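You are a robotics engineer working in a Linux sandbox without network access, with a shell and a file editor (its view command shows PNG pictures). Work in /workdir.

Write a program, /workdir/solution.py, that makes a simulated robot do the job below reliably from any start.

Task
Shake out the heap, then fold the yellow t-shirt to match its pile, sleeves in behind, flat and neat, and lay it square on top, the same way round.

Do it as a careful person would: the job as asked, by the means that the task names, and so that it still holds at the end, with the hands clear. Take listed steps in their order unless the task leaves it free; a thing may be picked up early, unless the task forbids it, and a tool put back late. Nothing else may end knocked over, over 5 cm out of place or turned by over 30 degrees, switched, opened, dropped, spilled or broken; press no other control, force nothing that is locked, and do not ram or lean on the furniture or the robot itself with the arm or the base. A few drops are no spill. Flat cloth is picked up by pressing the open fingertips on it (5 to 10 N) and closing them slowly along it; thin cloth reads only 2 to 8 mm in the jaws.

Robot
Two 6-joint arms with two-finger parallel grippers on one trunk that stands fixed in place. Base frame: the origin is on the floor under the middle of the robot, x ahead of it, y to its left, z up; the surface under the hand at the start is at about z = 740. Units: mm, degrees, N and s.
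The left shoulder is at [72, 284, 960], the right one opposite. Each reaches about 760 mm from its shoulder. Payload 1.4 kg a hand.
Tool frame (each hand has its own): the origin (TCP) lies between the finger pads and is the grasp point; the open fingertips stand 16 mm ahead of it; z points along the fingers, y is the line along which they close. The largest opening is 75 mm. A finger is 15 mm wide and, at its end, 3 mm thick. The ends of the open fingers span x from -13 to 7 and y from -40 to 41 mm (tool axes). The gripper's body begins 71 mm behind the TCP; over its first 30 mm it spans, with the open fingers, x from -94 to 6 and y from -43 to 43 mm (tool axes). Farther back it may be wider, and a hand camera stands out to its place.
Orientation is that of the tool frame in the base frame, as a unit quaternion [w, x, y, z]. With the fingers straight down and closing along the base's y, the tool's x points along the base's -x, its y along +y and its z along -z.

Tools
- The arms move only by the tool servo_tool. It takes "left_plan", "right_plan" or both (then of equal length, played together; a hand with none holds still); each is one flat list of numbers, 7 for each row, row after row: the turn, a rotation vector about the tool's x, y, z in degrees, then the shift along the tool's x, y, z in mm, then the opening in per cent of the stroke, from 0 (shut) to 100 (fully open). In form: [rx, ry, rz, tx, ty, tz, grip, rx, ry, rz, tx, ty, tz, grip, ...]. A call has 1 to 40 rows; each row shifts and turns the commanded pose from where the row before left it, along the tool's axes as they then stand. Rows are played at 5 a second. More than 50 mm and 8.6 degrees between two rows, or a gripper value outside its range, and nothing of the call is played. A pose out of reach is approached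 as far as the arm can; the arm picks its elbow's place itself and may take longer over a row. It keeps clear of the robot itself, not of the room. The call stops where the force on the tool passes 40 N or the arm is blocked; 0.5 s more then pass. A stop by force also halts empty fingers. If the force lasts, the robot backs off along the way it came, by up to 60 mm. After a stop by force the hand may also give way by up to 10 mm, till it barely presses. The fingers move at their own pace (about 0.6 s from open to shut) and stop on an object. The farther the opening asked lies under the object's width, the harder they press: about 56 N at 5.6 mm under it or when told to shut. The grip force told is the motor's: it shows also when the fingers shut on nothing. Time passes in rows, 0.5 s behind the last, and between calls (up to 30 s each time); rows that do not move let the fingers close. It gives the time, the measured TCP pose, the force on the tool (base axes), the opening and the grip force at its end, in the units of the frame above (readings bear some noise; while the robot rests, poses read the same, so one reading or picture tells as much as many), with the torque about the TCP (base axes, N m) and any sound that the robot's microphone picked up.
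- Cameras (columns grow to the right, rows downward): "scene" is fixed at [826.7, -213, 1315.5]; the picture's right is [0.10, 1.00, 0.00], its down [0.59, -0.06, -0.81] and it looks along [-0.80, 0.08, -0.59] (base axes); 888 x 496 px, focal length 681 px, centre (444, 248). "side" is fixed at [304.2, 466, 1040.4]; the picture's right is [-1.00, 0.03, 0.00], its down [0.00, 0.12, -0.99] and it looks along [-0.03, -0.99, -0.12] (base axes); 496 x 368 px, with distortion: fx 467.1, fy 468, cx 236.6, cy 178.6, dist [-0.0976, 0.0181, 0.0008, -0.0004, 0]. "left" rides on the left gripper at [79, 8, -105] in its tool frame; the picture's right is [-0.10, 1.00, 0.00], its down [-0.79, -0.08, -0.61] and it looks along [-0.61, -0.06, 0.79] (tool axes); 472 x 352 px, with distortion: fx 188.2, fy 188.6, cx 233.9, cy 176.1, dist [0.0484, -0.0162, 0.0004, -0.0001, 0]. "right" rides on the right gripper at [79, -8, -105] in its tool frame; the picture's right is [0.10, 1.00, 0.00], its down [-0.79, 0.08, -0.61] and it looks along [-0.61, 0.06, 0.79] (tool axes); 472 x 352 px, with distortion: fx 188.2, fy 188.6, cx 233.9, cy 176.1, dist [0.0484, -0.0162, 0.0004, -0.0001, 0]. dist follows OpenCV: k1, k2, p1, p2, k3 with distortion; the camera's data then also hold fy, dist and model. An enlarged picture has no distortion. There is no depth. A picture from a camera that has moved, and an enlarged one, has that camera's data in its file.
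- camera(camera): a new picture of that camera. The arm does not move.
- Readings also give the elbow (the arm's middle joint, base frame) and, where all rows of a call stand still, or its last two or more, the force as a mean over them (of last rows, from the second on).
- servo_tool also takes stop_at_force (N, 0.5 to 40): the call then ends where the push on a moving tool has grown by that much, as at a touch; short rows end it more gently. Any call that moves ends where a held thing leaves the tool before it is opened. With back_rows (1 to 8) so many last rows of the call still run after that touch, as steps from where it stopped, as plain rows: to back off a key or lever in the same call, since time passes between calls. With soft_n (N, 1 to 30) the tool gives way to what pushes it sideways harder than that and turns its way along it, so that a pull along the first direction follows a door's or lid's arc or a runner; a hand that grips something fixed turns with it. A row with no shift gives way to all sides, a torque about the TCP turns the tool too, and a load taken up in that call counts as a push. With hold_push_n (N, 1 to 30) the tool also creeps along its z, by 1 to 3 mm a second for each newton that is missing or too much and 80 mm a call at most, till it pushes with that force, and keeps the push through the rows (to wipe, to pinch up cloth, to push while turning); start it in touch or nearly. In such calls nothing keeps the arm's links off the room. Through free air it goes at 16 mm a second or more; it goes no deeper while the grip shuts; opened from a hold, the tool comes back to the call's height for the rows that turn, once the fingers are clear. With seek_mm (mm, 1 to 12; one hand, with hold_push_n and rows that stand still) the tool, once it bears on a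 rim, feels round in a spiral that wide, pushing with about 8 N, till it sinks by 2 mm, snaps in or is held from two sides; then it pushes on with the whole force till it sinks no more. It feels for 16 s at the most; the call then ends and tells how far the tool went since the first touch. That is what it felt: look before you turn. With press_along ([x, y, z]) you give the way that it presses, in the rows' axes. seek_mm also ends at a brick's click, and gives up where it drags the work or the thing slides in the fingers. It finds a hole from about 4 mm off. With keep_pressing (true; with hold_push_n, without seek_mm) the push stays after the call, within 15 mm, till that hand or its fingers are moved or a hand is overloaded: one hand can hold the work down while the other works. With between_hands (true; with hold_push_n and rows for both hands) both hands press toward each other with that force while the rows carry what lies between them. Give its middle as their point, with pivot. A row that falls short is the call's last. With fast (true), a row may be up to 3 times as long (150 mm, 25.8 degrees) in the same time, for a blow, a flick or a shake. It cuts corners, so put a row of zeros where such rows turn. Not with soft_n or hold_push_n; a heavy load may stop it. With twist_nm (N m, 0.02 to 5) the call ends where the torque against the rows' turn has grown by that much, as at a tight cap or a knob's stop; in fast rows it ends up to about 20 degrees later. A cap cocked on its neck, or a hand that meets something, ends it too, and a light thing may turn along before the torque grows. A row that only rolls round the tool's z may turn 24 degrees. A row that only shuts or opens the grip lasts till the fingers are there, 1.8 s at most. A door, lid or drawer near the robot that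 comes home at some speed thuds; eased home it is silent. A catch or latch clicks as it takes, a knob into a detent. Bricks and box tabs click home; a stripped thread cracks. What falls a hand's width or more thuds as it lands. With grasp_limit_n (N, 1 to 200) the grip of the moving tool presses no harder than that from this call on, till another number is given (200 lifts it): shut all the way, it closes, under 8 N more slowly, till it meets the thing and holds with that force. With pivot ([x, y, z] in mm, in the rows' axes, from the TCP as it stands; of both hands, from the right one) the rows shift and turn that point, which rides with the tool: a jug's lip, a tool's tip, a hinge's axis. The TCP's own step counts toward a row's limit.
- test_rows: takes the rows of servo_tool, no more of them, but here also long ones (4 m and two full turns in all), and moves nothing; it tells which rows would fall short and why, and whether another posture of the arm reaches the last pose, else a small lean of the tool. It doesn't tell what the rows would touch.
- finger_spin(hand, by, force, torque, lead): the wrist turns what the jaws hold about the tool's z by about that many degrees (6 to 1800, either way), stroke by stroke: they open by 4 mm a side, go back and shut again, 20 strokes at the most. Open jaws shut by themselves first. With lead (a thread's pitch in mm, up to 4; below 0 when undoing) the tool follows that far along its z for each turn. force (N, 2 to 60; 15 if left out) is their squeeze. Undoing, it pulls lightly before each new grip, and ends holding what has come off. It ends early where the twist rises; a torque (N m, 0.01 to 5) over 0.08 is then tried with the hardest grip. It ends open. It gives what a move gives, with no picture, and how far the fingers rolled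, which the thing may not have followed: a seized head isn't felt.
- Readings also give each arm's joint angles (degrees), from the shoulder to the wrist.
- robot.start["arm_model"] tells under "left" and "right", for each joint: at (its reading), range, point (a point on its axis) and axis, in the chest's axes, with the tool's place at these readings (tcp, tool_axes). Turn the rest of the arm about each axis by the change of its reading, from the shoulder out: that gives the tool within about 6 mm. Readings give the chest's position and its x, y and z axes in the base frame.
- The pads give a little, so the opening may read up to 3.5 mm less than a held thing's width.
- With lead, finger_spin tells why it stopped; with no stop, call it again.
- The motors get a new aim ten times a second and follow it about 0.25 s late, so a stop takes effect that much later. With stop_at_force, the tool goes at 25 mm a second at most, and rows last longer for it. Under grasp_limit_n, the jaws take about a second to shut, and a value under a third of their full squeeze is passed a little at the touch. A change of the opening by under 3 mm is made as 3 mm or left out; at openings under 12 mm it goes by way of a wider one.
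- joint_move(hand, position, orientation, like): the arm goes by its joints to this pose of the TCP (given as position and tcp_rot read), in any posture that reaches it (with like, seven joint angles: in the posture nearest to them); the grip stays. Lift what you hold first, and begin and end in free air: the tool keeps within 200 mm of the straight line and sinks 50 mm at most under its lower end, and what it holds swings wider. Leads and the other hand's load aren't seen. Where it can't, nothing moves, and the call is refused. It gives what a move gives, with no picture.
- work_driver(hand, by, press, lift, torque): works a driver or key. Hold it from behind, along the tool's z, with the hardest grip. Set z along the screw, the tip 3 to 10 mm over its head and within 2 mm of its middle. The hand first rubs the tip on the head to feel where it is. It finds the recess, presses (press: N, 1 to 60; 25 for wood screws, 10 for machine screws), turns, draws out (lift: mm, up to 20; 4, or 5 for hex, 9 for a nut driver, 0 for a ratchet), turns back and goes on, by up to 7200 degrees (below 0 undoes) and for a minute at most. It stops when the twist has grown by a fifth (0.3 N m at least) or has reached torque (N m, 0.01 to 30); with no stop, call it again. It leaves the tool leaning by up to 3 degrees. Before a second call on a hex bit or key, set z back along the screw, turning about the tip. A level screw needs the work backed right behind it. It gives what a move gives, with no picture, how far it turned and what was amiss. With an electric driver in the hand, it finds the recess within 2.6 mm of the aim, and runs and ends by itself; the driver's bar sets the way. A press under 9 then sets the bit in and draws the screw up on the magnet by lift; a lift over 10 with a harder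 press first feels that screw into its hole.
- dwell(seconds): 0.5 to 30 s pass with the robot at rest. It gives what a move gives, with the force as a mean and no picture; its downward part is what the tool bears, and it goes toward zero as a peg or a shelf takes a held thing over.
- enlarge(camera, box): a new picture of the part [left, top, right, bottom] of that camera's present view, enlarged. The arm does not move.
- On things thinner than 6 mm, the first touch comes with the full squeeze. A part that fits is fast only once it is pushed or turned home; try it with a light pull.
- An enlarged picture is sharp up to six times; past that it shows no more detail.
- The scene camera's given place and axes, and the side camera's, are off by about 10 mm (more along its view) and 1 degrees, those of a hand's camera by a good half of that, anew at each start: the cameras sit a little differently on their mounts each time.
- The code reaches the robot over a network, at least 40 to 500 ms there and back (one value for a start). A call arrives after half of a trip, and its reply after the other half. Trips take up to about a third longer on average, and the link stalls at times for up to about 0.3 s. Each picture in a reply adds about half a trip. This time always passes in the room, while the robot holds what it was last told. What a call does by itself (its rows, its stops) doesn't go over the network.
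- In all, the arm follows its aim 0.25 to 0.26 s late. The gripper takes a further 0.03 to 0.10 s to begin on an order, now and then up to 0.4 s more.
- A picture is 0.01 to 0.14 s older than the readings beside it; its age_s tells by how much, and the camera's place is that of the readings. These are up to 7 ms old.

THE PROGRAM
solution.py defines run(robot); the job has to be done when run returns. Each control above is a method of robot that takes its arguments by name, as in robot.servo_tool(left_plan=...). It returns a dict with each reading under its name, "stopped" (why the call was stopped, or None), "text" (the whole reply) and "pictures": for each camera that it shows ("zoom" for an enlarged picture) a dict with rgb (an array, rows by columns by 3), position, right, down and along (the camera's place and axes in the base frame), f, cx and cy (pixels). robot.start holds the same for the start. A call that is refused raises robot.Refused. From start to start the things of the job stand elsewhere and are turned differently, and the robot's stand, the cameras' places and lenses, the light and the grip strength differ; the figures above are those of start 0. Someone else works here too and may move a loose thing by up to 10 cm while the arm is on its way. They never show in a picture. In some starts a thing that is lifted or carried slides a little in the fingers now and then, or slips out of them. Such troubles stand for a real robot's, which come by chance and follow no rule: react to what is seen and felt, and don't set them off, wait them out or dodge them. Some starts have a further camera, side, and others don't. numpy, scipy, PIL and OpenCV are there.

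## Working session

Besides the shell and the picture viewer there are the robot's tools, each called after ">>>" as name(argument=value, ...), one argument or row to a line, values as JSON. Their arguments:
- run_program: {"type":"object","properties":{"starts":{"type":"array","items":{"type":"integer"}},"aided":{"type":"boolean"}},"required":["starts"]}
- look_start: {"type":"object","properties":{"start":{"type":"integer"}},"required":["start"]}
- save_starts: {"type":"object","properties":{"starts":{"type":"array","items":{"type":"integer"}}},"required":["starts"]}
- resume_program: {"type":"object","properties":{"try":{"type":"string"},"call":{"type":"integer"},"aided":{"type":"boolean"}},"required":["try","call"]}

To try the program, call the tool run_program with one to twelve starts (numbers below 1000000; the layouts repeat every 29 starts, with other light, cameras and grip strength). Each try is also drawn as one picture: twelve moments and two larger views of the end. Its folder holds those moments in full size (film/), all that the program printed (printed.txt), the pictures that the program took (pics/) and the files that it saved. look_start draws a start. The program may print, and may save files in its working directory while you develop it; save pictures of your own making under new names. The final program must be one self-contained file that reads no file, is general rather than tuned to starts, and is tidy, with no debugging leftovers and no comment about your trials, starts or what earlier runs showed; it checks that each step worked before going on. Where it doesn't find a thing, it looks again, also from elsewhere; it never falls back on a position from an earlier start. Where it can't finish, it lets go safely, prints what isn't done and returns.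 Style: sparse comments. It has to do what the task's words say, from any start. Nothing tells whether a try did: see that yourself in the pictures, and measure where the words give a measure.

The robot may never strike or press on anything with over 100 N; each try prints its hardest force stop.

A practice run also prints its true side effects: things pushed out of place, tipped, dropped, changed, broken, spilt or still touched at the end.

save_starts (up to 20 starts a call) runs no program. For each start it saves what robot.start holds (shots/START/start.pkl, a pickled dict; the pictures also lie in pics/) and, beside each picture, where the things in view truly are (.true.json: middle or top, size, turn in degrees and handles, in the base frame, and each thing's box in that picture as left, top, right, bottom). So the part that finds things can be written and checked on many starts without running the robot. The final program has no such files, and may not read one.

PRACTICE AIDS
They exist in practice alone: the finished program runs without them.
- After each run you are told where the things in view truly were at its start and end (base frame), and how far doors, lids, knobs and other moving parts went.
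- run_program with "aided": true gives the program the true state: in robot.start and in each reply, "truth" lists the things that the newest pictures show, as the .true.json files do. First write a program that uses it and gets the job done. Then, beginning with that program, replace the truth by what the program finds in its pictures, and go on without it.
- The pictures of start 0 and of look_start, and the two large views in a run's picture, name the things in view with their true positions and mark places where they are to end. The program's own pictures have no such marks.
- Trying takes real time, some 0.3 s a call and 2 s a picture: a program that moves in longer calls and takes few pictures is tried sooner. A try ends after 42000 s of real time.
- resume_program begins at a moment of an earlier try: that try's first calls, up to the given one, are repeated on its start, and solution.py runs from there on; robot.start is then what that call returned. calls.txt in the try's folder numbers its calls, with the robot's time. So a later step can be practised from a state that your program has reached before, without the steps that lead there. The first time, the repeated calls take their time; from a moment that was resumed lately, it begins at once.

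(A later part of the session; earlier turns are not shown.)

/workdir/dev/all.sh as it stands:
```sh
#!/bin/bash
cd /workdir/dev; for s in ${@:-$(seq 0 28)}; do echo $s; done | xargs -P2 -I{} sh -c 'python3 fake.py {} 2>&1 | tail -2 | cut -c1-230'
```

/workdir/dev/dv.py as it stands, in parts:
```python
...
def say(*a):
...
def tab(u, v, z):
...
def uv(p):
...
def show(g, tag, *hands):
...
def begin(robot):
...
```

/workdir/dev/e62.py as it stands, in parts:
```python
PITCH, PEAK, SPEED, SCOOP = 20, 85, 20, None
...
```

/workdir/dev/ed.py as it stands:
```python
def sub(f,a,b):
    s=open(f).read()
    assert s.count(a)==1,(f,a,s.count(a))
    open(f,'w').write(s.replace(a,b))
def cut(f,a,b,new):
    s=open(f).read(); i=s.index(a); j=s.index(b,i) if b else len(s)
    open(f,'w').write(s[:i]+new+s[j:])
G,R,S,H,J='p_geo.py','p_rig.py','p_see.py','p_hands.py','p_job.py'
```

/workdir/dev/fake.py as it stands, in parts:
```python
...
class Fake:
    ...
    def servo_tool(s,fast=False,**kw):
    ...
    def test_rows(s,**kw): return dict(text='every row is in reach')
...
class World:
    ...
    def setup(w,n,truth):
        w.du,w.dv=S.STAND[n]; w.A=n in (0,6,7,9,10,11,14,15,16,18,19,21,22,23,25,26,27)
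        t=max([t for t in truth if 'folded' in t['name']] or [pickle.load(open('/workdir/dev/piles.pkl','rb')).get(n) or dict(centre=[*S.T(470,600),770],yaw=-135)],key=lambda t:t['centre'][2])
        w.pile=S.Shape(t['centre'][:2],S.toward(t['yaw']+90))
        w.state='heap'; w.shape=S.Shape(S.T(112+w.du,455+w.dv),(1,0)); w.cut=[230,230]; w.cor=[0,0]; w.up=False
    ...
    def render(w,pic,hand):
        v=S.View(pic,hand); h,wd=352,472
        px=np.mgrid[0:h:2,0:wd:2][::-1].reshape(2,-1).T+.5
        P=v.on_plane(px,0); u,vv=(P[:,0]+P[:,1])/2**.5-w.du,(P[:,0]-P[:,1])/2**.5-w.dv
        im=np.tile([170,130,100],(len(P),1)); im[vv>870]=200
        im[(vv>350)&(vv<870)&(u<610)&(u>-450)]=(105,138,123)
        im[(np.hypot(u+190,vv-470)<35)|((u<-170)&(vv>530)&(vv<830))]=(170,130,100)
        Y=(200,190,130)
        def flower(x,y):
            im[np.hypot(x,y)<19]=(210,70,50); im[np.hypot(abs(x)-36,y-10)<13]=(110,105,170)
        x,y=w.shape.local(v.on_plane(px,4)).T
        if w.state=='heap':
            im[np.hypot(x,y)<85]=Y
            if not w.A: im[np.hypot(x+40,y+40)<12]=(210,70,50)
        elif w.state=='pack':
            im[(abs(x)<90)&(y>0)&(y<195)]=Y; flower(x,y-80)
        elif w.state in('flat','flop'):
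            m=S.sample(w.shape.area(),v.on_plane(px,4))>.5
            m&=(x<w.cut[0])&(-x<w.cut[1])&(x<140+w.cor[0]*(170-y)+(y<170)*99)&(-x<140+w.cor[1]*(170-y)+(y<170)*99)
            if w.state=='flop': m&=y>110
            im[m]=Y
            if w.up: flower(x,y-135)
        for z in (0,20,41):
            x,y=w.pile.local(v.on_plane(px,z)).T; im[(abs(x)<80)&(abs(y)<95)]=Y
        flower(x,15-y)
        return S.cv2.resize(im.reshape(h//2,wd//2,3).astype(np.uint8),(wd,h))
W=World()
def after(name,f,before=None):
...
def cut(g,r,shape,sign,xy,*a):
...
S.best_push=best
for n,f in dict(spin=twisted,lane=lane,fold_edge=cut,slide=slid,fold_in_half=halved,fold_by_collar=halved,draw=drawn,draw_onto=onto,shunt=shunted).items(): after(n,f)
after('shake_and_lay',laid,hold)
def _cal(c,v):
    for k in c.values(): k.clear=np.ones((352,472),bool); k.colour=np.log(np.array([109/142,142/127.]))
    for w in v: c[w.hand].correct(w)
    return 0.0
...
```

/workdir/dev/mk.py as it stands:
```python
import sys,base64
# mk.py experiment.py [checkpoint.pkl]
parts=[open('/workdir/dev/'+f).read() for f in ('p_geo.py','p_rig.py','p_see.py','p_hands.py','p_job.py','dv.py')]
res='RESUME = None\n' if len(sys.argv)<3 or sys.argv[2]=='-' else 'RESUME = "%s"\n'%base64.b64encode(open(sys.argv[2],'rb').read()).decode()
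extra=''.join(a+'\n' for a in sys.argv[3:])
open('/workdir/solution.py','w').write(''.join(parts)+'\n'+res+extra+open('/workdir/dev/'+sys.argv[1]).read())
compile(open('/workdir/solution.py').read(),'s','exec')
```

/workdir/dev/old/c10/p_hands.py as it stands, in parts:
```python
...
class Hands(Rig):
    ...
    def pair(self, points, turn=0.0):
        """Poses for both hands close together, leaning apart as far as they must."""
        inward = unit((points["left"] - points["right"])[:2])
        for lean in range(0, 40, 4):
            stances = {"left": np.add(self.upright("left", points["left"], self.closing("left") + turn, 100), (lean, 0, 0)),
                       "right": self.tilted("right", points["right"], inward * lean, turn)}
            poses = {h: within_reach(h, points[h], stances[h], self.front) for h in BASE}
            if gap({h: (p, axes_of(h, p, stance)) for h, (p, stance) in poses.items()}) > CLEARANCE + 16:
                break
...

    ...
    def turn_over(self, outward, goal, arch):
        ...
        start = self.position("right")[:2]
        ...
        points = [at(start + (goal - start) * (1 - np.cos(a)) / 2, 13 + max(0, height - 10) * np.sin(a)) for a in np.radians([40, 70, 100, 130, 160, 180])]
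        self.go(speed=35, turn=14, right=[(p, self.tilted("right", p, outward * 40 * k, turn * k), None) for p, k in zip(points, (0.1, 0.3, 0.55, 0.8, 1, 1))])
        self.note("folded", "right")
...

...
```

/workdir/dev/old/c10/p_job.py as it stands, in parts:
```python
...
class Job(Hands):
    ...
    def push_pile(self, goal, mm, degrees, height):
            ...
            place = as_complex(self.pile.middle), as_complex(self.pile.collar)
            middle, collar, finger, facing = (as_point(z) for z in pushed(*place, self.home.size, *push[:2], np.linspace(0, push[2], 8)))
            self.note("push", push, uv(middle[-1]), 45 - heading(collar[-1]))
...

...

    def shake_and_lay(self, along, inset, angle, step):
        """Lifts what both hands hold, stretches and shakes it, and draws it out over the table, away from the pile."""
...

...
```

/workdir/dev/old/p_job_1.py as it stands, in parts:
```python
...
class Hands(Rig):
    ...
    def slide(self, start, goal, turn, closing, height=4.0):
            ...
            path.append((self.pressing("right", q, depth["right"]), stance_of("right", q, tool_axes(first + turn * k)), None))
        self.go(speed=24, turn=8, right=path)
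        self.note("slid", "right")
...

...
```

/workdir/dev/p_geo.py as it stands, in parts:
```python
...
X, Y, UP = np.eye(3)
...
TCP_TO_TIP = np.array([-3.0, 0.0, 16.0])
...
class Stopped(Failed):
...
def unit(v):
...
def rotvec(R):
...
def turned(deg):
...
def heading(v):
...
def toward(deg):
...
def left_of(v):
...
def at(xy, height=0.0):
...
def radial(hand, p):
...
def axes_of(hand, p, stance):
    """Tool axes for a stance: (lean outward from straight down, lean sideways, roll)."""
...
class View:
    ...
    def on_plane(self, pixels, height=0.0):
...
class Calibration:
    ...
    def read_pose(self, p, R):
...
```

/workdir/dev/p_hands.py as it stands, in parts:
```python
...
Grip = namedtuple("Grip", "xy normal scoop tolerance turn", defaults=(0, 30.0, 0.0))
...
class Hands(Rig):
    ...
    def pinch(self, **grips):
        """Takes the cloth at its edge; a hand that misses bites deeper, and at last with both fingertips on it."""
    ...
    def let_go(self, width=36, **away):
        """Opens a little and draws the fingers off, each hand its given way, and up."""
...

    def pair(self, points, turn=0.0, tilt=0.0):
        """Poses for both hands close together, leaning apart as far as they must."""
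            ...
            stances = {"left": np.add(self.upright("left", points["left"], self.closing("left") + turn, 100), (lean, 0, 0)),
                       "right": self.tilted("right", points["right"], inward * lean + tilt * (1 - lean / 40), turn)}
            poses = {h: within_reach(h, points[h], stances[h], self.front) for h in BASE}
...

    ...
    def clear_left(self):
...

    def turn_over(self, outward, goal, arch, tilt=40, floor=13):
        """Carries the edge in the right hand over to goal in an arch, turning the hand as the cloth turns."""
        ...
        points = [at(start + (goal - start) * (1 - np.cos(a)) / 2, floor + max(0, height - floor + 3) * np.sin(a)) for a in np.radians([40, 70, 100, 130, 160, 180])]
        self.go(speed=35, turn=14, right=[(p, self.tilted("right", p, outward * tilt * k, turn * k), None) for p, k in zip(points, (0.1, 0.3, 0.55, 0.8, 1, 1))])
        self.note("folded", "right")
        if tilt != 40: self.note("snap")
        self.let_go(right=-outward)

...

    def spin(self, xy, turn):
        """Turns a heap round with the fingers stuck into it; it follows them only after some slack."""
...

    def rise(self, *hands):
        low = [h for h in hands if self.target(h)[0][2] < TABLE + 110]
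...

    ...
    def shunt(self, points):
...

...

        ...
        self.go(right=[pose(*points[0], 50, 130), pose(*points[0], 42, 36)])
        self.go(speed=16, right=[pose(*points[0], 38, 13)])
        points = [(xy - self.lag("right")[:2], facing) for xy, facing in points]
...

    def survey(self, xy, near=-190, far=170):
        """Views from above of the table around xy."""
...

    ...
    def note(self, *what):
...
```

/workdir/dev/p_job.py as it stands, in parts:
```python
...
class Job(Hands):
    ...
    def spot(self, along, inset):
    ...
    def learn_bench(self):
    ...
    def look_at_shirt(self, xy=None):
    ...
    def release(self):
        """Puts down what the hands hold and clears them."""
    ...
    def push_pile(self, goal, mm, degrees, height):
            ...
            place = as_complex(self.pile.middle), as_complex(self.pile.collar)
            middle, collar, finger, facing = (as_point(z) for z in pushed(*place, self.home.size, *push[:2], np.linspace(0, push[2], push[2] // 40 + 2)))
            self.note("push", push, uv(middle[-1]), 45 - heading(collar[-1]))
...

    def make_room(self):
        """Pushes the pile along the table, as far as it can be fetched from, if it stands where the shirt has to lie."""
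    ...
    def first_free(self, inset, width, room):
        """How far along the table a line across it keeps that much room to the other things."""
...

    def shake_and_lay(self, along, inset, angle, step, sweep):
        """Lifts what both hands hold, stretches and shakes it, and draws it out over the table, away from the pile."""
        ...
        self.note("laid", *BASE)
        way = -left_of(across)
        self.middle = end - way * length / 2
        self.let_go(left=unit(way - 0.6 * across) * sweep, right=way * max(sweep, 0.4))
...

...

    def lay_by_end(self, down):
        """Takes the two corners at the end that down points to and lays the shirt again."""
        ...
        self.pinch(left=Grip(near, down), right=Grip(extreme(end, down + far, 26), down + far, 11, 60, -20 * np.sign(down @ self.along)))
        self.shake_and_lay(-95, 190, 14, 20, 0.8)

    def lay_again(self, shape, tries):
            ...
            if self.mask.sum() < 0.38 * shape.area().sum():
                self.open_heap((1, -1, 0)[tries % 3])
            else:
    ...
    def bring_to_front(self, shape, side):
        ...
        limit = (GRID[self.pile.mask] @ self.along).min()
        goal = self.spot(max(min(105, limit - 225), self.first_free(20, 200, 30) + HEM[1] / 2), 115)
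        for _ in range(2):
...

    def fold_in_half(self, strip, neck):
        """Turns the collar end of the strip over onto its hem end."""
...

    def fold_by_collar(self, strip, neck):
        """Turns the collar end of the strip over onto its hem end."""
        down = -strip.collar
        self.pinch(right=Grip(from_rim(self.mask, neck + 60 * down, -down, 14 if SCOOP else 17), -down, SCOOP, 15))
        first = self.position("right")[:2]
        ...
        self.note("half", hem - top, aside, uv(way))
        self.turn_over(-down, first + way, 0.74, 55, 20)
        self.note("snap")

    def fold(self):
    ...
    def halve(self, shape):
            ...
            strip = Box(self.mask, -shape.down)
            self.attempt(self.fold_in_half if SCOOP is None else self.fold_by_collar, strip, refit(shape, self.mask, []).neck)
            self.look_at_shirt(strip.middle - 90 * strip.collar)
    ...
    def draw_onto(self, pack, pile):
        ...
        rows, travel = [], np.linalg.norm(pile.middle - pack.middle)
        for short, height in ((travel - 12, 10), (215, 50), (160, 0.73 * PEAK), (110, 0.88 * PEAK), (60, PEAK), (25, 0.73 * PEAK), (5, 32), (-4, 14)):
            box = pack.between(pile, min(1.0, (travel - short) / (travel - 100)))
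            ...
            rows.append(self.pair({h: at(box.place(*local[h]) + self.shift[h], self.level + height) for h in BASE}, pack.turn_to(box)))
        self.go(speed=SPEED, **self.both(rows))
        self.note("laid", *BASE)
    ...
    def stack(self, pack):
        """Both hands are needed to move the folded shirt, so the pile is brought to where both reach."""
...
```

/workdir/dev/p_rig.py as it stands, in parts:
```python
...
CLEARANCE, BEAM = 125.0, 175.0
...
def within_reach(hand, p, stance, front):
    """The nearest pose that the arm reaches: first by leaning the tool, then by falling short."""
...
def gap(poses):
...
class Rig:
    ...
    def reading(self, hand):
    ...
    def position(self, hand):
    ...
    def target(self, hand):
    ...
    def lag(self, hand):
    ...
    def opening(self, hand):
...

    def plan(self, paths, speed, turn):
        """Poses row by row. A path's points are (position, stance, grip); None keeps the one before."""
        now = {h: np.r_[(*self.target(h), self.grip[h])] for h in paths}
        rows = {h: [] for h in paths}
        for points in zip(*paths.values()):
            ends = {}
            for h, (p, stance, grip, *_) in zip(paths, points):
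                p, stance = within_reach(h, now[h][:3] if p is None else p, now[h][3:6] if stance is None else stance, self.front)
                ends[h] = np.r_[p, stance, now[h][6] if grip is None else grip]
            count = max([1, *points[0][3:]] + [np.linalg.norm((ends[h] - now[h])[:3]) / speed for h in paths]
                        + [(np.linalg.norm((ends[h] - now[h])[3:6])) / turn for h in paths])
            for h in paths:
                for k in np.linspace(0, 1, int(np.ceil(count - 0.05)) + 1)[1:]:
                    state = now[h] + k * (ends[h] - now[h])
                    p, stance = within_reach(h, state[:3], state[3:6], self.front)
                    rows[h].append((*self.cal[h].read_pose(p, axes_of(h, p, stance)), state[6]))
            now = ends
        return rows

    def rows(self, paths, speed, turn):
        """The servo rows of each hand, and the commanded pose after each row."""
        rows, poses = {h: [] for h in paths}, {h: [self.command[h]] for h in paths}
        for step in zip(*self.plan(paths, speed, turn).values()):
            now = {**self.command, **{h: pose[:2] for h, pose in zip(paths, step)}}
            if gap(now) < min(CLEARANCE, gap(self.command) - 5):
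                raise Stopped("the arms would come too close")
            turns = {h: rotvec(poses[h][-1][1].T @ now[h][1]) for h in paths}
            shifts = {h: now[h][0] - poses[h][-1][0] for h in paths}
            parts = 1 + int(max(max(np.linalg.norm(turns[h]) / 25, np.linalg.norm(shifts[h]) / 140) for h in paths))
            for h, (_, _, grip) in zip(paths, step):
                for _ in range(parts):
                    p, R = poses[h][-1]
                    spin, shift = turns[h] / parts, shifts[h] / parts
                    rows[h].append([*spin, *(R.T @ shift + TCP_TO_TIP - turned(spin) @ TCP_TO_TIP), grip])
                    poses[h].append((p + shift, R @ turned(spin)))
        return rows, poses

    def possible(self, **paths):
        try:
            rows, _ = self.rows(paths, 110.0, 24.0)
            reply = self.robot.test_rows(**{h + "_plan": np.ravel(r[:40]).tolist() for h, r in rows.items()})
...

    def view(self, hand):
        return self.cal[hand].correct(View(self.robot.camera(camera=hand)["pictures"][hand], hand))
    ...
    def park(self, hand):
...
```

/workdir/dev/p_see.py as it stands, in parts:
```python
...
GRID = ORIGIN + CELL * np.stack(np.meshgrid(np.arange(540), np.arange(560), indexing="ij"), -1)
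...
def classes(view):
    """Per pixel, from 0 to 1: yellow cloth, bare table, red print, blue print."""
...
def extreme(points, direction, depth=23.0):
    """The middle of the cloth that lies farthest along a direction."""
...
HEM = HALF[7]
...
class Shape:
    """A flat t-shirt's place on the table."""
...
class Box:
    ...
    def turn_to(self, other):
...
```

```bash
cd /workdir/dev; mkdir -p old/c11 && cp p_*.py fake.py old/c11/; cat > /tmp/ed5.py <<'EOF'
import sys; sys.path.insert(0,'/workdir/dev')
from ed import *
cut(R,'    def plan(self','    def view(self','''    def plan(self, paths, speed, turn):
        """Pose and grip of each hand, step by step. A path's points are (position, stance, grip); None keeps the one before."""
        now, steps = {h: np.r_[(*self.target(h), self.grip[h])] for h in paths}, []
        for points in zip(*paths.values()):
            ends = {}
            for h, (p, stance, grip, *_) in zip(paths, points):
                p, stance = within_reach(h, now[h][:3] if p is None else p, now[h][3:6] if stance is None else stance, self.front)
                ends[h] = np.r_[p, stance, now[h][6] if grip is None else grip]
            count = max([1, *points[0][3:]] + [np.linalg.norm((ends[h] - now[h])[:3]) / speed for h in paths]
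                        + [(np.linalg.norm((ends[h] - now[h])[3:6])) / turn for h in paths])
            for k in np.linspace(0, 1, int(np.ceil(count - 0.05)) + 1)[1:]:
                steps.append({})
                for h in paths:
                    state = now[h] + k * (ends[h] - now[h])
                    p, stance = within_reach(h, state[:3], state[3:6], self.front)
                    steps[-1][h] = self.cal[h].read_pose(p, axes_of(h, p, stance)), state[6]
                if gap({**self.command, **{h: pose for h, (pose, _) in steps[-1].items()}}) < min(CLEARANCE, gap(self.command) - 5):
                    raise Stopped("the arms would come too close")
            now = ends
        return steps

    def rows(self, steps):
        """The steps split as finely as the robot asks, and the servo rows for as many as one call takes."""
        now, fine, rows = dict(self.command), [], {h: [] for h in steps[0]}
        for step in steps:
            moves = {h: (p - now[h][0], rotvec(now[h][1].T @ R)) for h, ((p, R), _) in step.items()}
            parts = 1 + int(np.max(np.linalg.norm(list(moves.values()), axis=2) / [140, 25]))
            for _ in range(parts):
                for h, move in moves.items():
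                    (p, R), (shift, spin) = now[h], np.divide(move, parts)
                    rows[h].append([*spin, *(R.T @ shift + TCP_TO_TIP - turned(spin) @ TCP_TO_TIP), step[h][1]])
                    now[h] = p + shift, R @ turned(spin)
                fine.append({h: (now[h], step[h][1]) for h in step})
        return fine, {h + "_plan": np.ravel(r[:40]).tolist() for h, r in rows.items()}

    def possible(self, **paths):
        try:
            return "fall short" not in self.robot.test_rows(**self.rows(self.plan(paths, 110.0, 24.0))[1])["text"]
        except (Failed, self.robot.Refused):
            return False

    def go(self, speed=60.0, turn=12.0, guard=None, **paths):
        """Moves one or both hands; raises Stopped if the motion is cut short."""
        steps = self.plan(paths, speed, turn)
        while steps:
            steps, plans = self.rows(steps)
            rows = np.reshape(list(plans.values()), (-1, 7))
            fast = np.linalg.norm(rows[:, :3], axis=1).max() > 8.5 or np.linalg.norm(rows[:, 3:6], axis=1).max() > 49
            self.last = self.robot.servo_tool(fast=bool(fast), **plans, **({"stop_at_force": guard} if guard else {}))
            short = re.search(r"as far as the arm can: row (\\d+).*short by ([\\d.]+) mm", self.last["text"])
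            done = min(int(short.group(1)) if short else 40, len(steps))
            for h, (pose, grip) in steps[done - 1].items():
                self.command[h], self.grip[h] = pose, grip
            if self.last["stopped"]:
                for h in paths:
                    self.command[h], self.grip[h] = self.reading(h), 0.0 if self.opening(h) < 12 else min(100.0, self.opening(h) / 0.75)
                raise Stopped(self.last["stopped"])
            for h in re.findall(r"(left|right) hand out of reach", self.last["text"]):
                self.settle(h)
            if short and float(short.group(2)) > 20:
                raise Stopped("a pose was out of reach")
            steps = steps[done:]

    def settle(self, hand):
        """Commands the pose in which the hand stands, since after a row that fell short the command is not known."""
        self.command[hand] = self.reading(hand)
        with suppress(self.robot.Refused):
            self.last = self.robot.joint_move(hand=hand, position=self.last[hand + "_position"], orientation=self.last[hand + "_tcp_rot"],
                                              like=self.last[hand + "_joint angles"])

''')
sub(H,'def pair(self, points, turn=0.0, tilt=0.0):','def pair(self, points, turn):')
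sub(H,'inward * lean + tilt * (1 - lean / 40), turn)}','inward * lean, turn)}')
sub(H,'goal, arch, tilt=40, floor=13):','goal, arch, floor=13):')
sub(H,'outward * tilt * k','outward * 40 * k')
sub(H,'''        if tilt != 40: self.note("snap")\n''','')
cut(H,'    def spin(self','    def rise(','')
cut(H,'        self.go(speed=16, right=[pose(*points[0], 38, 13)])','    def survey','''        self.go(speed=16, right=[pose(*points[0], 38, 10), pose(*points[0], 26, 8)])
        self.note("behind", "right")
        points = [(xy - self.lag("right")[:2], facing) for xy, facing in points]
        with suppress(Stopped):
            self.go(speed=14, turn=5, guard=14, right=[pose(*point, 0, 7) for point in points])
        self.note("pushed", "right")
        end = min(points, key=lambda point: np.linalg.norm(point[0] - self.position("right")[:2]))[1]
        self.go(right=[pose(self.target("right")[0][:2], end, *back) for back in ((30, 12), (60, 60), (80, 150))])

''')
cut(J,'        way = -left_of(across)\n        self.middle','    def lay_by_end','''        self.middle = end + left_of(across) * length / 2
        return across

    def take_ends(self, way, depth=23):
        left, right = extreme(self.cloth, -way, depth), extreme(self.cloth, way, depth)
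        self.pinch(left=Grip(left, toward(radial("left", left) + 90), 0, 25), right=Grip(right, way, 0, 45, -40))

    def change_hands(self):
        """Swings the right hand's end of the laid shirt round the left hand's; then each hand takes what the other held."""
        pivot = self.spot(-30, 50)
        radius = min(self.apart - 25, (GRID[self.pile.mask] @ self.along).min() - 25)
        arc = [at(pivot + radius * toward(heading(self.along) - angle), height) for angle, height in ((72, 60), (50, 110), (28, 90), (12, 40), (4, 8))]
        path = [(p, (10, 0, self.target("right")[1][2]), None) for p in arc]
        self.go(speed=30, left=[(at(pivot, 8), None, None)], right=path[:1])
        self.let_go(left=-0.5 * self.into)
        self.clear_left()
        self.go(speed=35, right=path[1:])
        self.let_go(right=-0.5 * self.into)
        self.look_at_shirt(self.spot(140, 150))
        self.take_ends(-self.along, 34)

    def open_heap(self, way, turn):
        """Shakes the shirt out by its two ends along way; with turn, once more with the ends in the other hands."""
        self.take_ends(way)
        lane = -70, np.clip(530 - self.edge, 125, 180), 3, 50
        self.shake_and_lay(*lane)
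        if turn:
            self.change_hands()
            self.shake_and_lay(*lane)
        self.let_go(left=np.zeros(2), right=-0.4 * self.along)
        self.clear_left()

    def print_faces(self, way):
        red = np.vstack([v.on_plane(np.argwhere((classes(v)[..., 2] > 0.5) & v.clear)[:, ::-1], 25) for v in self.views]) - self.middle
        red = red[np.linalg.norm(red, axis=1) < 120]
        return len(red) > 15 and np.median(red @ way) > 0

''')
sub(J,'inset, angle, step, sweep):','inset, angle, step):')
sub(J,'''        self.shake_and_lay(-95, 190, 14, 20, 0.8)
''','''        across = self.shake_and_lay(-95, 190, 14, 20)
        self.let_go(left=-0.8 * unit(left_of(across) + 0.6 * across), right=-0.8 * left_of(across))
        self.clear_left()
''')
sub(J,'self.open_heap((1, -1, 0)[tries % 3])','self.open_heap(unit(self.into - (1, 0, 3)[tries % 3] * self.along), not self.print_faces(-self.along))')
cut(J,'    def fold_in_half','    def fold_by_collar','')
sub(J,'def fold_by_collar','def fold_in_half')
sub(J,'14 if SCOOP else 17), -down, SCOOP, 15)','14), -down, 11, 15)')
sub(J,'0.74, 55, 20)\n        self.note("snap")','0.74, 20)')
sub(J,'self.fold_in_half if SCOOP is None else self.fold_by_collar','self.fold_in_half')
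sub(J,'(160, 0.73 * PEAK), (110, 0.88 * PEAK), (60, PEAK), (25, 0.73 * PEAK)','(160, 66), (110, 80), (60, 90), (25, 66)')
sub(J,'speed=SPEED','speed=24')
sub(J,'''        goal = self.spot(max(min(105, limit - 225), self.first_free(20, 200, 30) + HEM[1] / 2), 115)''','''        least = self.first_free(20, 200, 30) + HEM[1] / 2
        goal = self.spot(np.clip(limit - 225, least, max(least + 45, 115)), 115)''')
sub(J,'np.linspace(0, push[2], push[2] // 40 + 2)','np.linspace(0, push[2], 8)')
sub('fake.py',',fold_by_collar=halved','')
sub('fake.py','spin=twisted,','')
sub('fake.py',"after('shake_and_lay',laid,hold)","""after('shake_and_lay',laid,hold)
def swap(g,*a): W.A=False; W.state='long'; W.shape=S.Shape(g.spot(150,70),g.along)
def swapped(g,*a): W.state='heap'
after('change_hands',swapped,swap)""")
sub('fake.py',"        elif w.state=='pack':","        elif w.state=='long': im[np.hypot(x*3,y)<190]=Y\n        elif w.state=='pack':")
EOF
python3 /tmp/ed5.py
cat > e63.py <<'EOF'


def run(robot):
    g, _ = begin(robot)
    try:
        g.learn_bench()
        g.make_room()
        g.stack(g.fold())
    except Failed as failure:
        say("GAVE UP", failure)
        g.release()
    say("END", g.robot.t, "home", uv(g.home.middle), "pile", uv(g.pile.middle), g.home.turn_to(g.pile))
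EOF
cat > e64.py <<'EOF'


def run(robot):
    g, _ = begin(robot)
    def check(tag):
        for d in (40, -40):
            g.go(right=[(tab(50 + d, 500 + d, 950 + d), (0, 0, 0), 100), (tab(50, 500, 950), None, None)])
            show(g, tag)
    g.park("left")
    check("before")
    global BEAM
    BEAM = 0
    try:
        g.go(speed=20, right=[(tab(-60, 380, 860), (0, 0, 0), 100), (tab(-90, 300, 850), (0, 0, 0), None)])
    except Failed as f:
        say("failed", f)
    say(g.last["text"][-300:])
    show(g, "settled")
    g.go(right=[(tab(-20, 400, 900), (0, 0, 0), 100)])
    check("after")
    t = g.robot.t
    g.go(speed=14, turn=5, guard=14, right=[(tab(250, 600, 900), (40, 0, 0), 100)])
    show(g, "guarded %.1f" % (g.robot.t - t))
EOF
python3 mk.py e63.py && time ./all.sh 0 21 6 1 && python3 mk.py e64.py
```

```text
start 0 ['END 337.3999999999997 home [473. 642.] pile [473. 654.] 0.04582977294921875'] pushes 4 slides 1
start 21 ['END 333.7999999999998 home [338. 660.] pile [340. 662.] 0.2734832763672159'] pushes 4 slides 1
start 6 ['END 323.59999999999985 home [414. 669.] pile [408. 669.] -2.4226818084716513'] pushes 3 slides 1
start 1 ['END 297.59999999999985 home [484. 621.] pile [474. 621.] 0.0'] pushes 4 slides 1
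real	0m45.762s
user	1m18.680s
sys	0m5.019s
```

```bash
cd /workdir; cat dev/e64.py; wc -l dev/p_*.py solution.py; ls runs | tail -15
```

```text
def run(robot):
    g, _ = begin(robot)
    def check(tag):
        for d in (40, -40):
            g.go(right=[(tab(50 + d, 500 + d, 950 + d), (0, 0, 0), 100), (tab(50, 500, 950), None, None)])
            show(g, tag)
    g.park("left")
    check("before")
    global BEAM
    BEAM = 0
    try:
        g.go(speed=20, right=[(tab(-60, 380, 860), (0, 0, 0), 100), (tab(-90, 300, 850), (0, 0, 0), None)])
    except Failed as f:
        say("failed", f)
    say(g.last["text"][-300:])
    show(g, "settled")
    g.go(right=[(tab(-20, 400, 900), (0, 0, 0), 100)])
    check("after")
    t = g.robot.t
    g.go(speed=14, turn=5, guard=14, right=[(tab(250, 600, 900), (40, 0, 0), 100)])
    show(g, "guarded %.1f" % (g.robot.t - t))
   289 dev/p_geo.py
   267 dev/p_hands.py
   404 dev/p_job.py
   186 dev/p_rig.py
   270 dev/p_see.py
  1605 solution.py
  3021 total
055_start7
055_start8
055_start9
056_start0
056_start1
056_start10
056_start2
056_start21
056_start3
056_start4
056_start5
056_start6
056_start7
056_start8
056_start9
```

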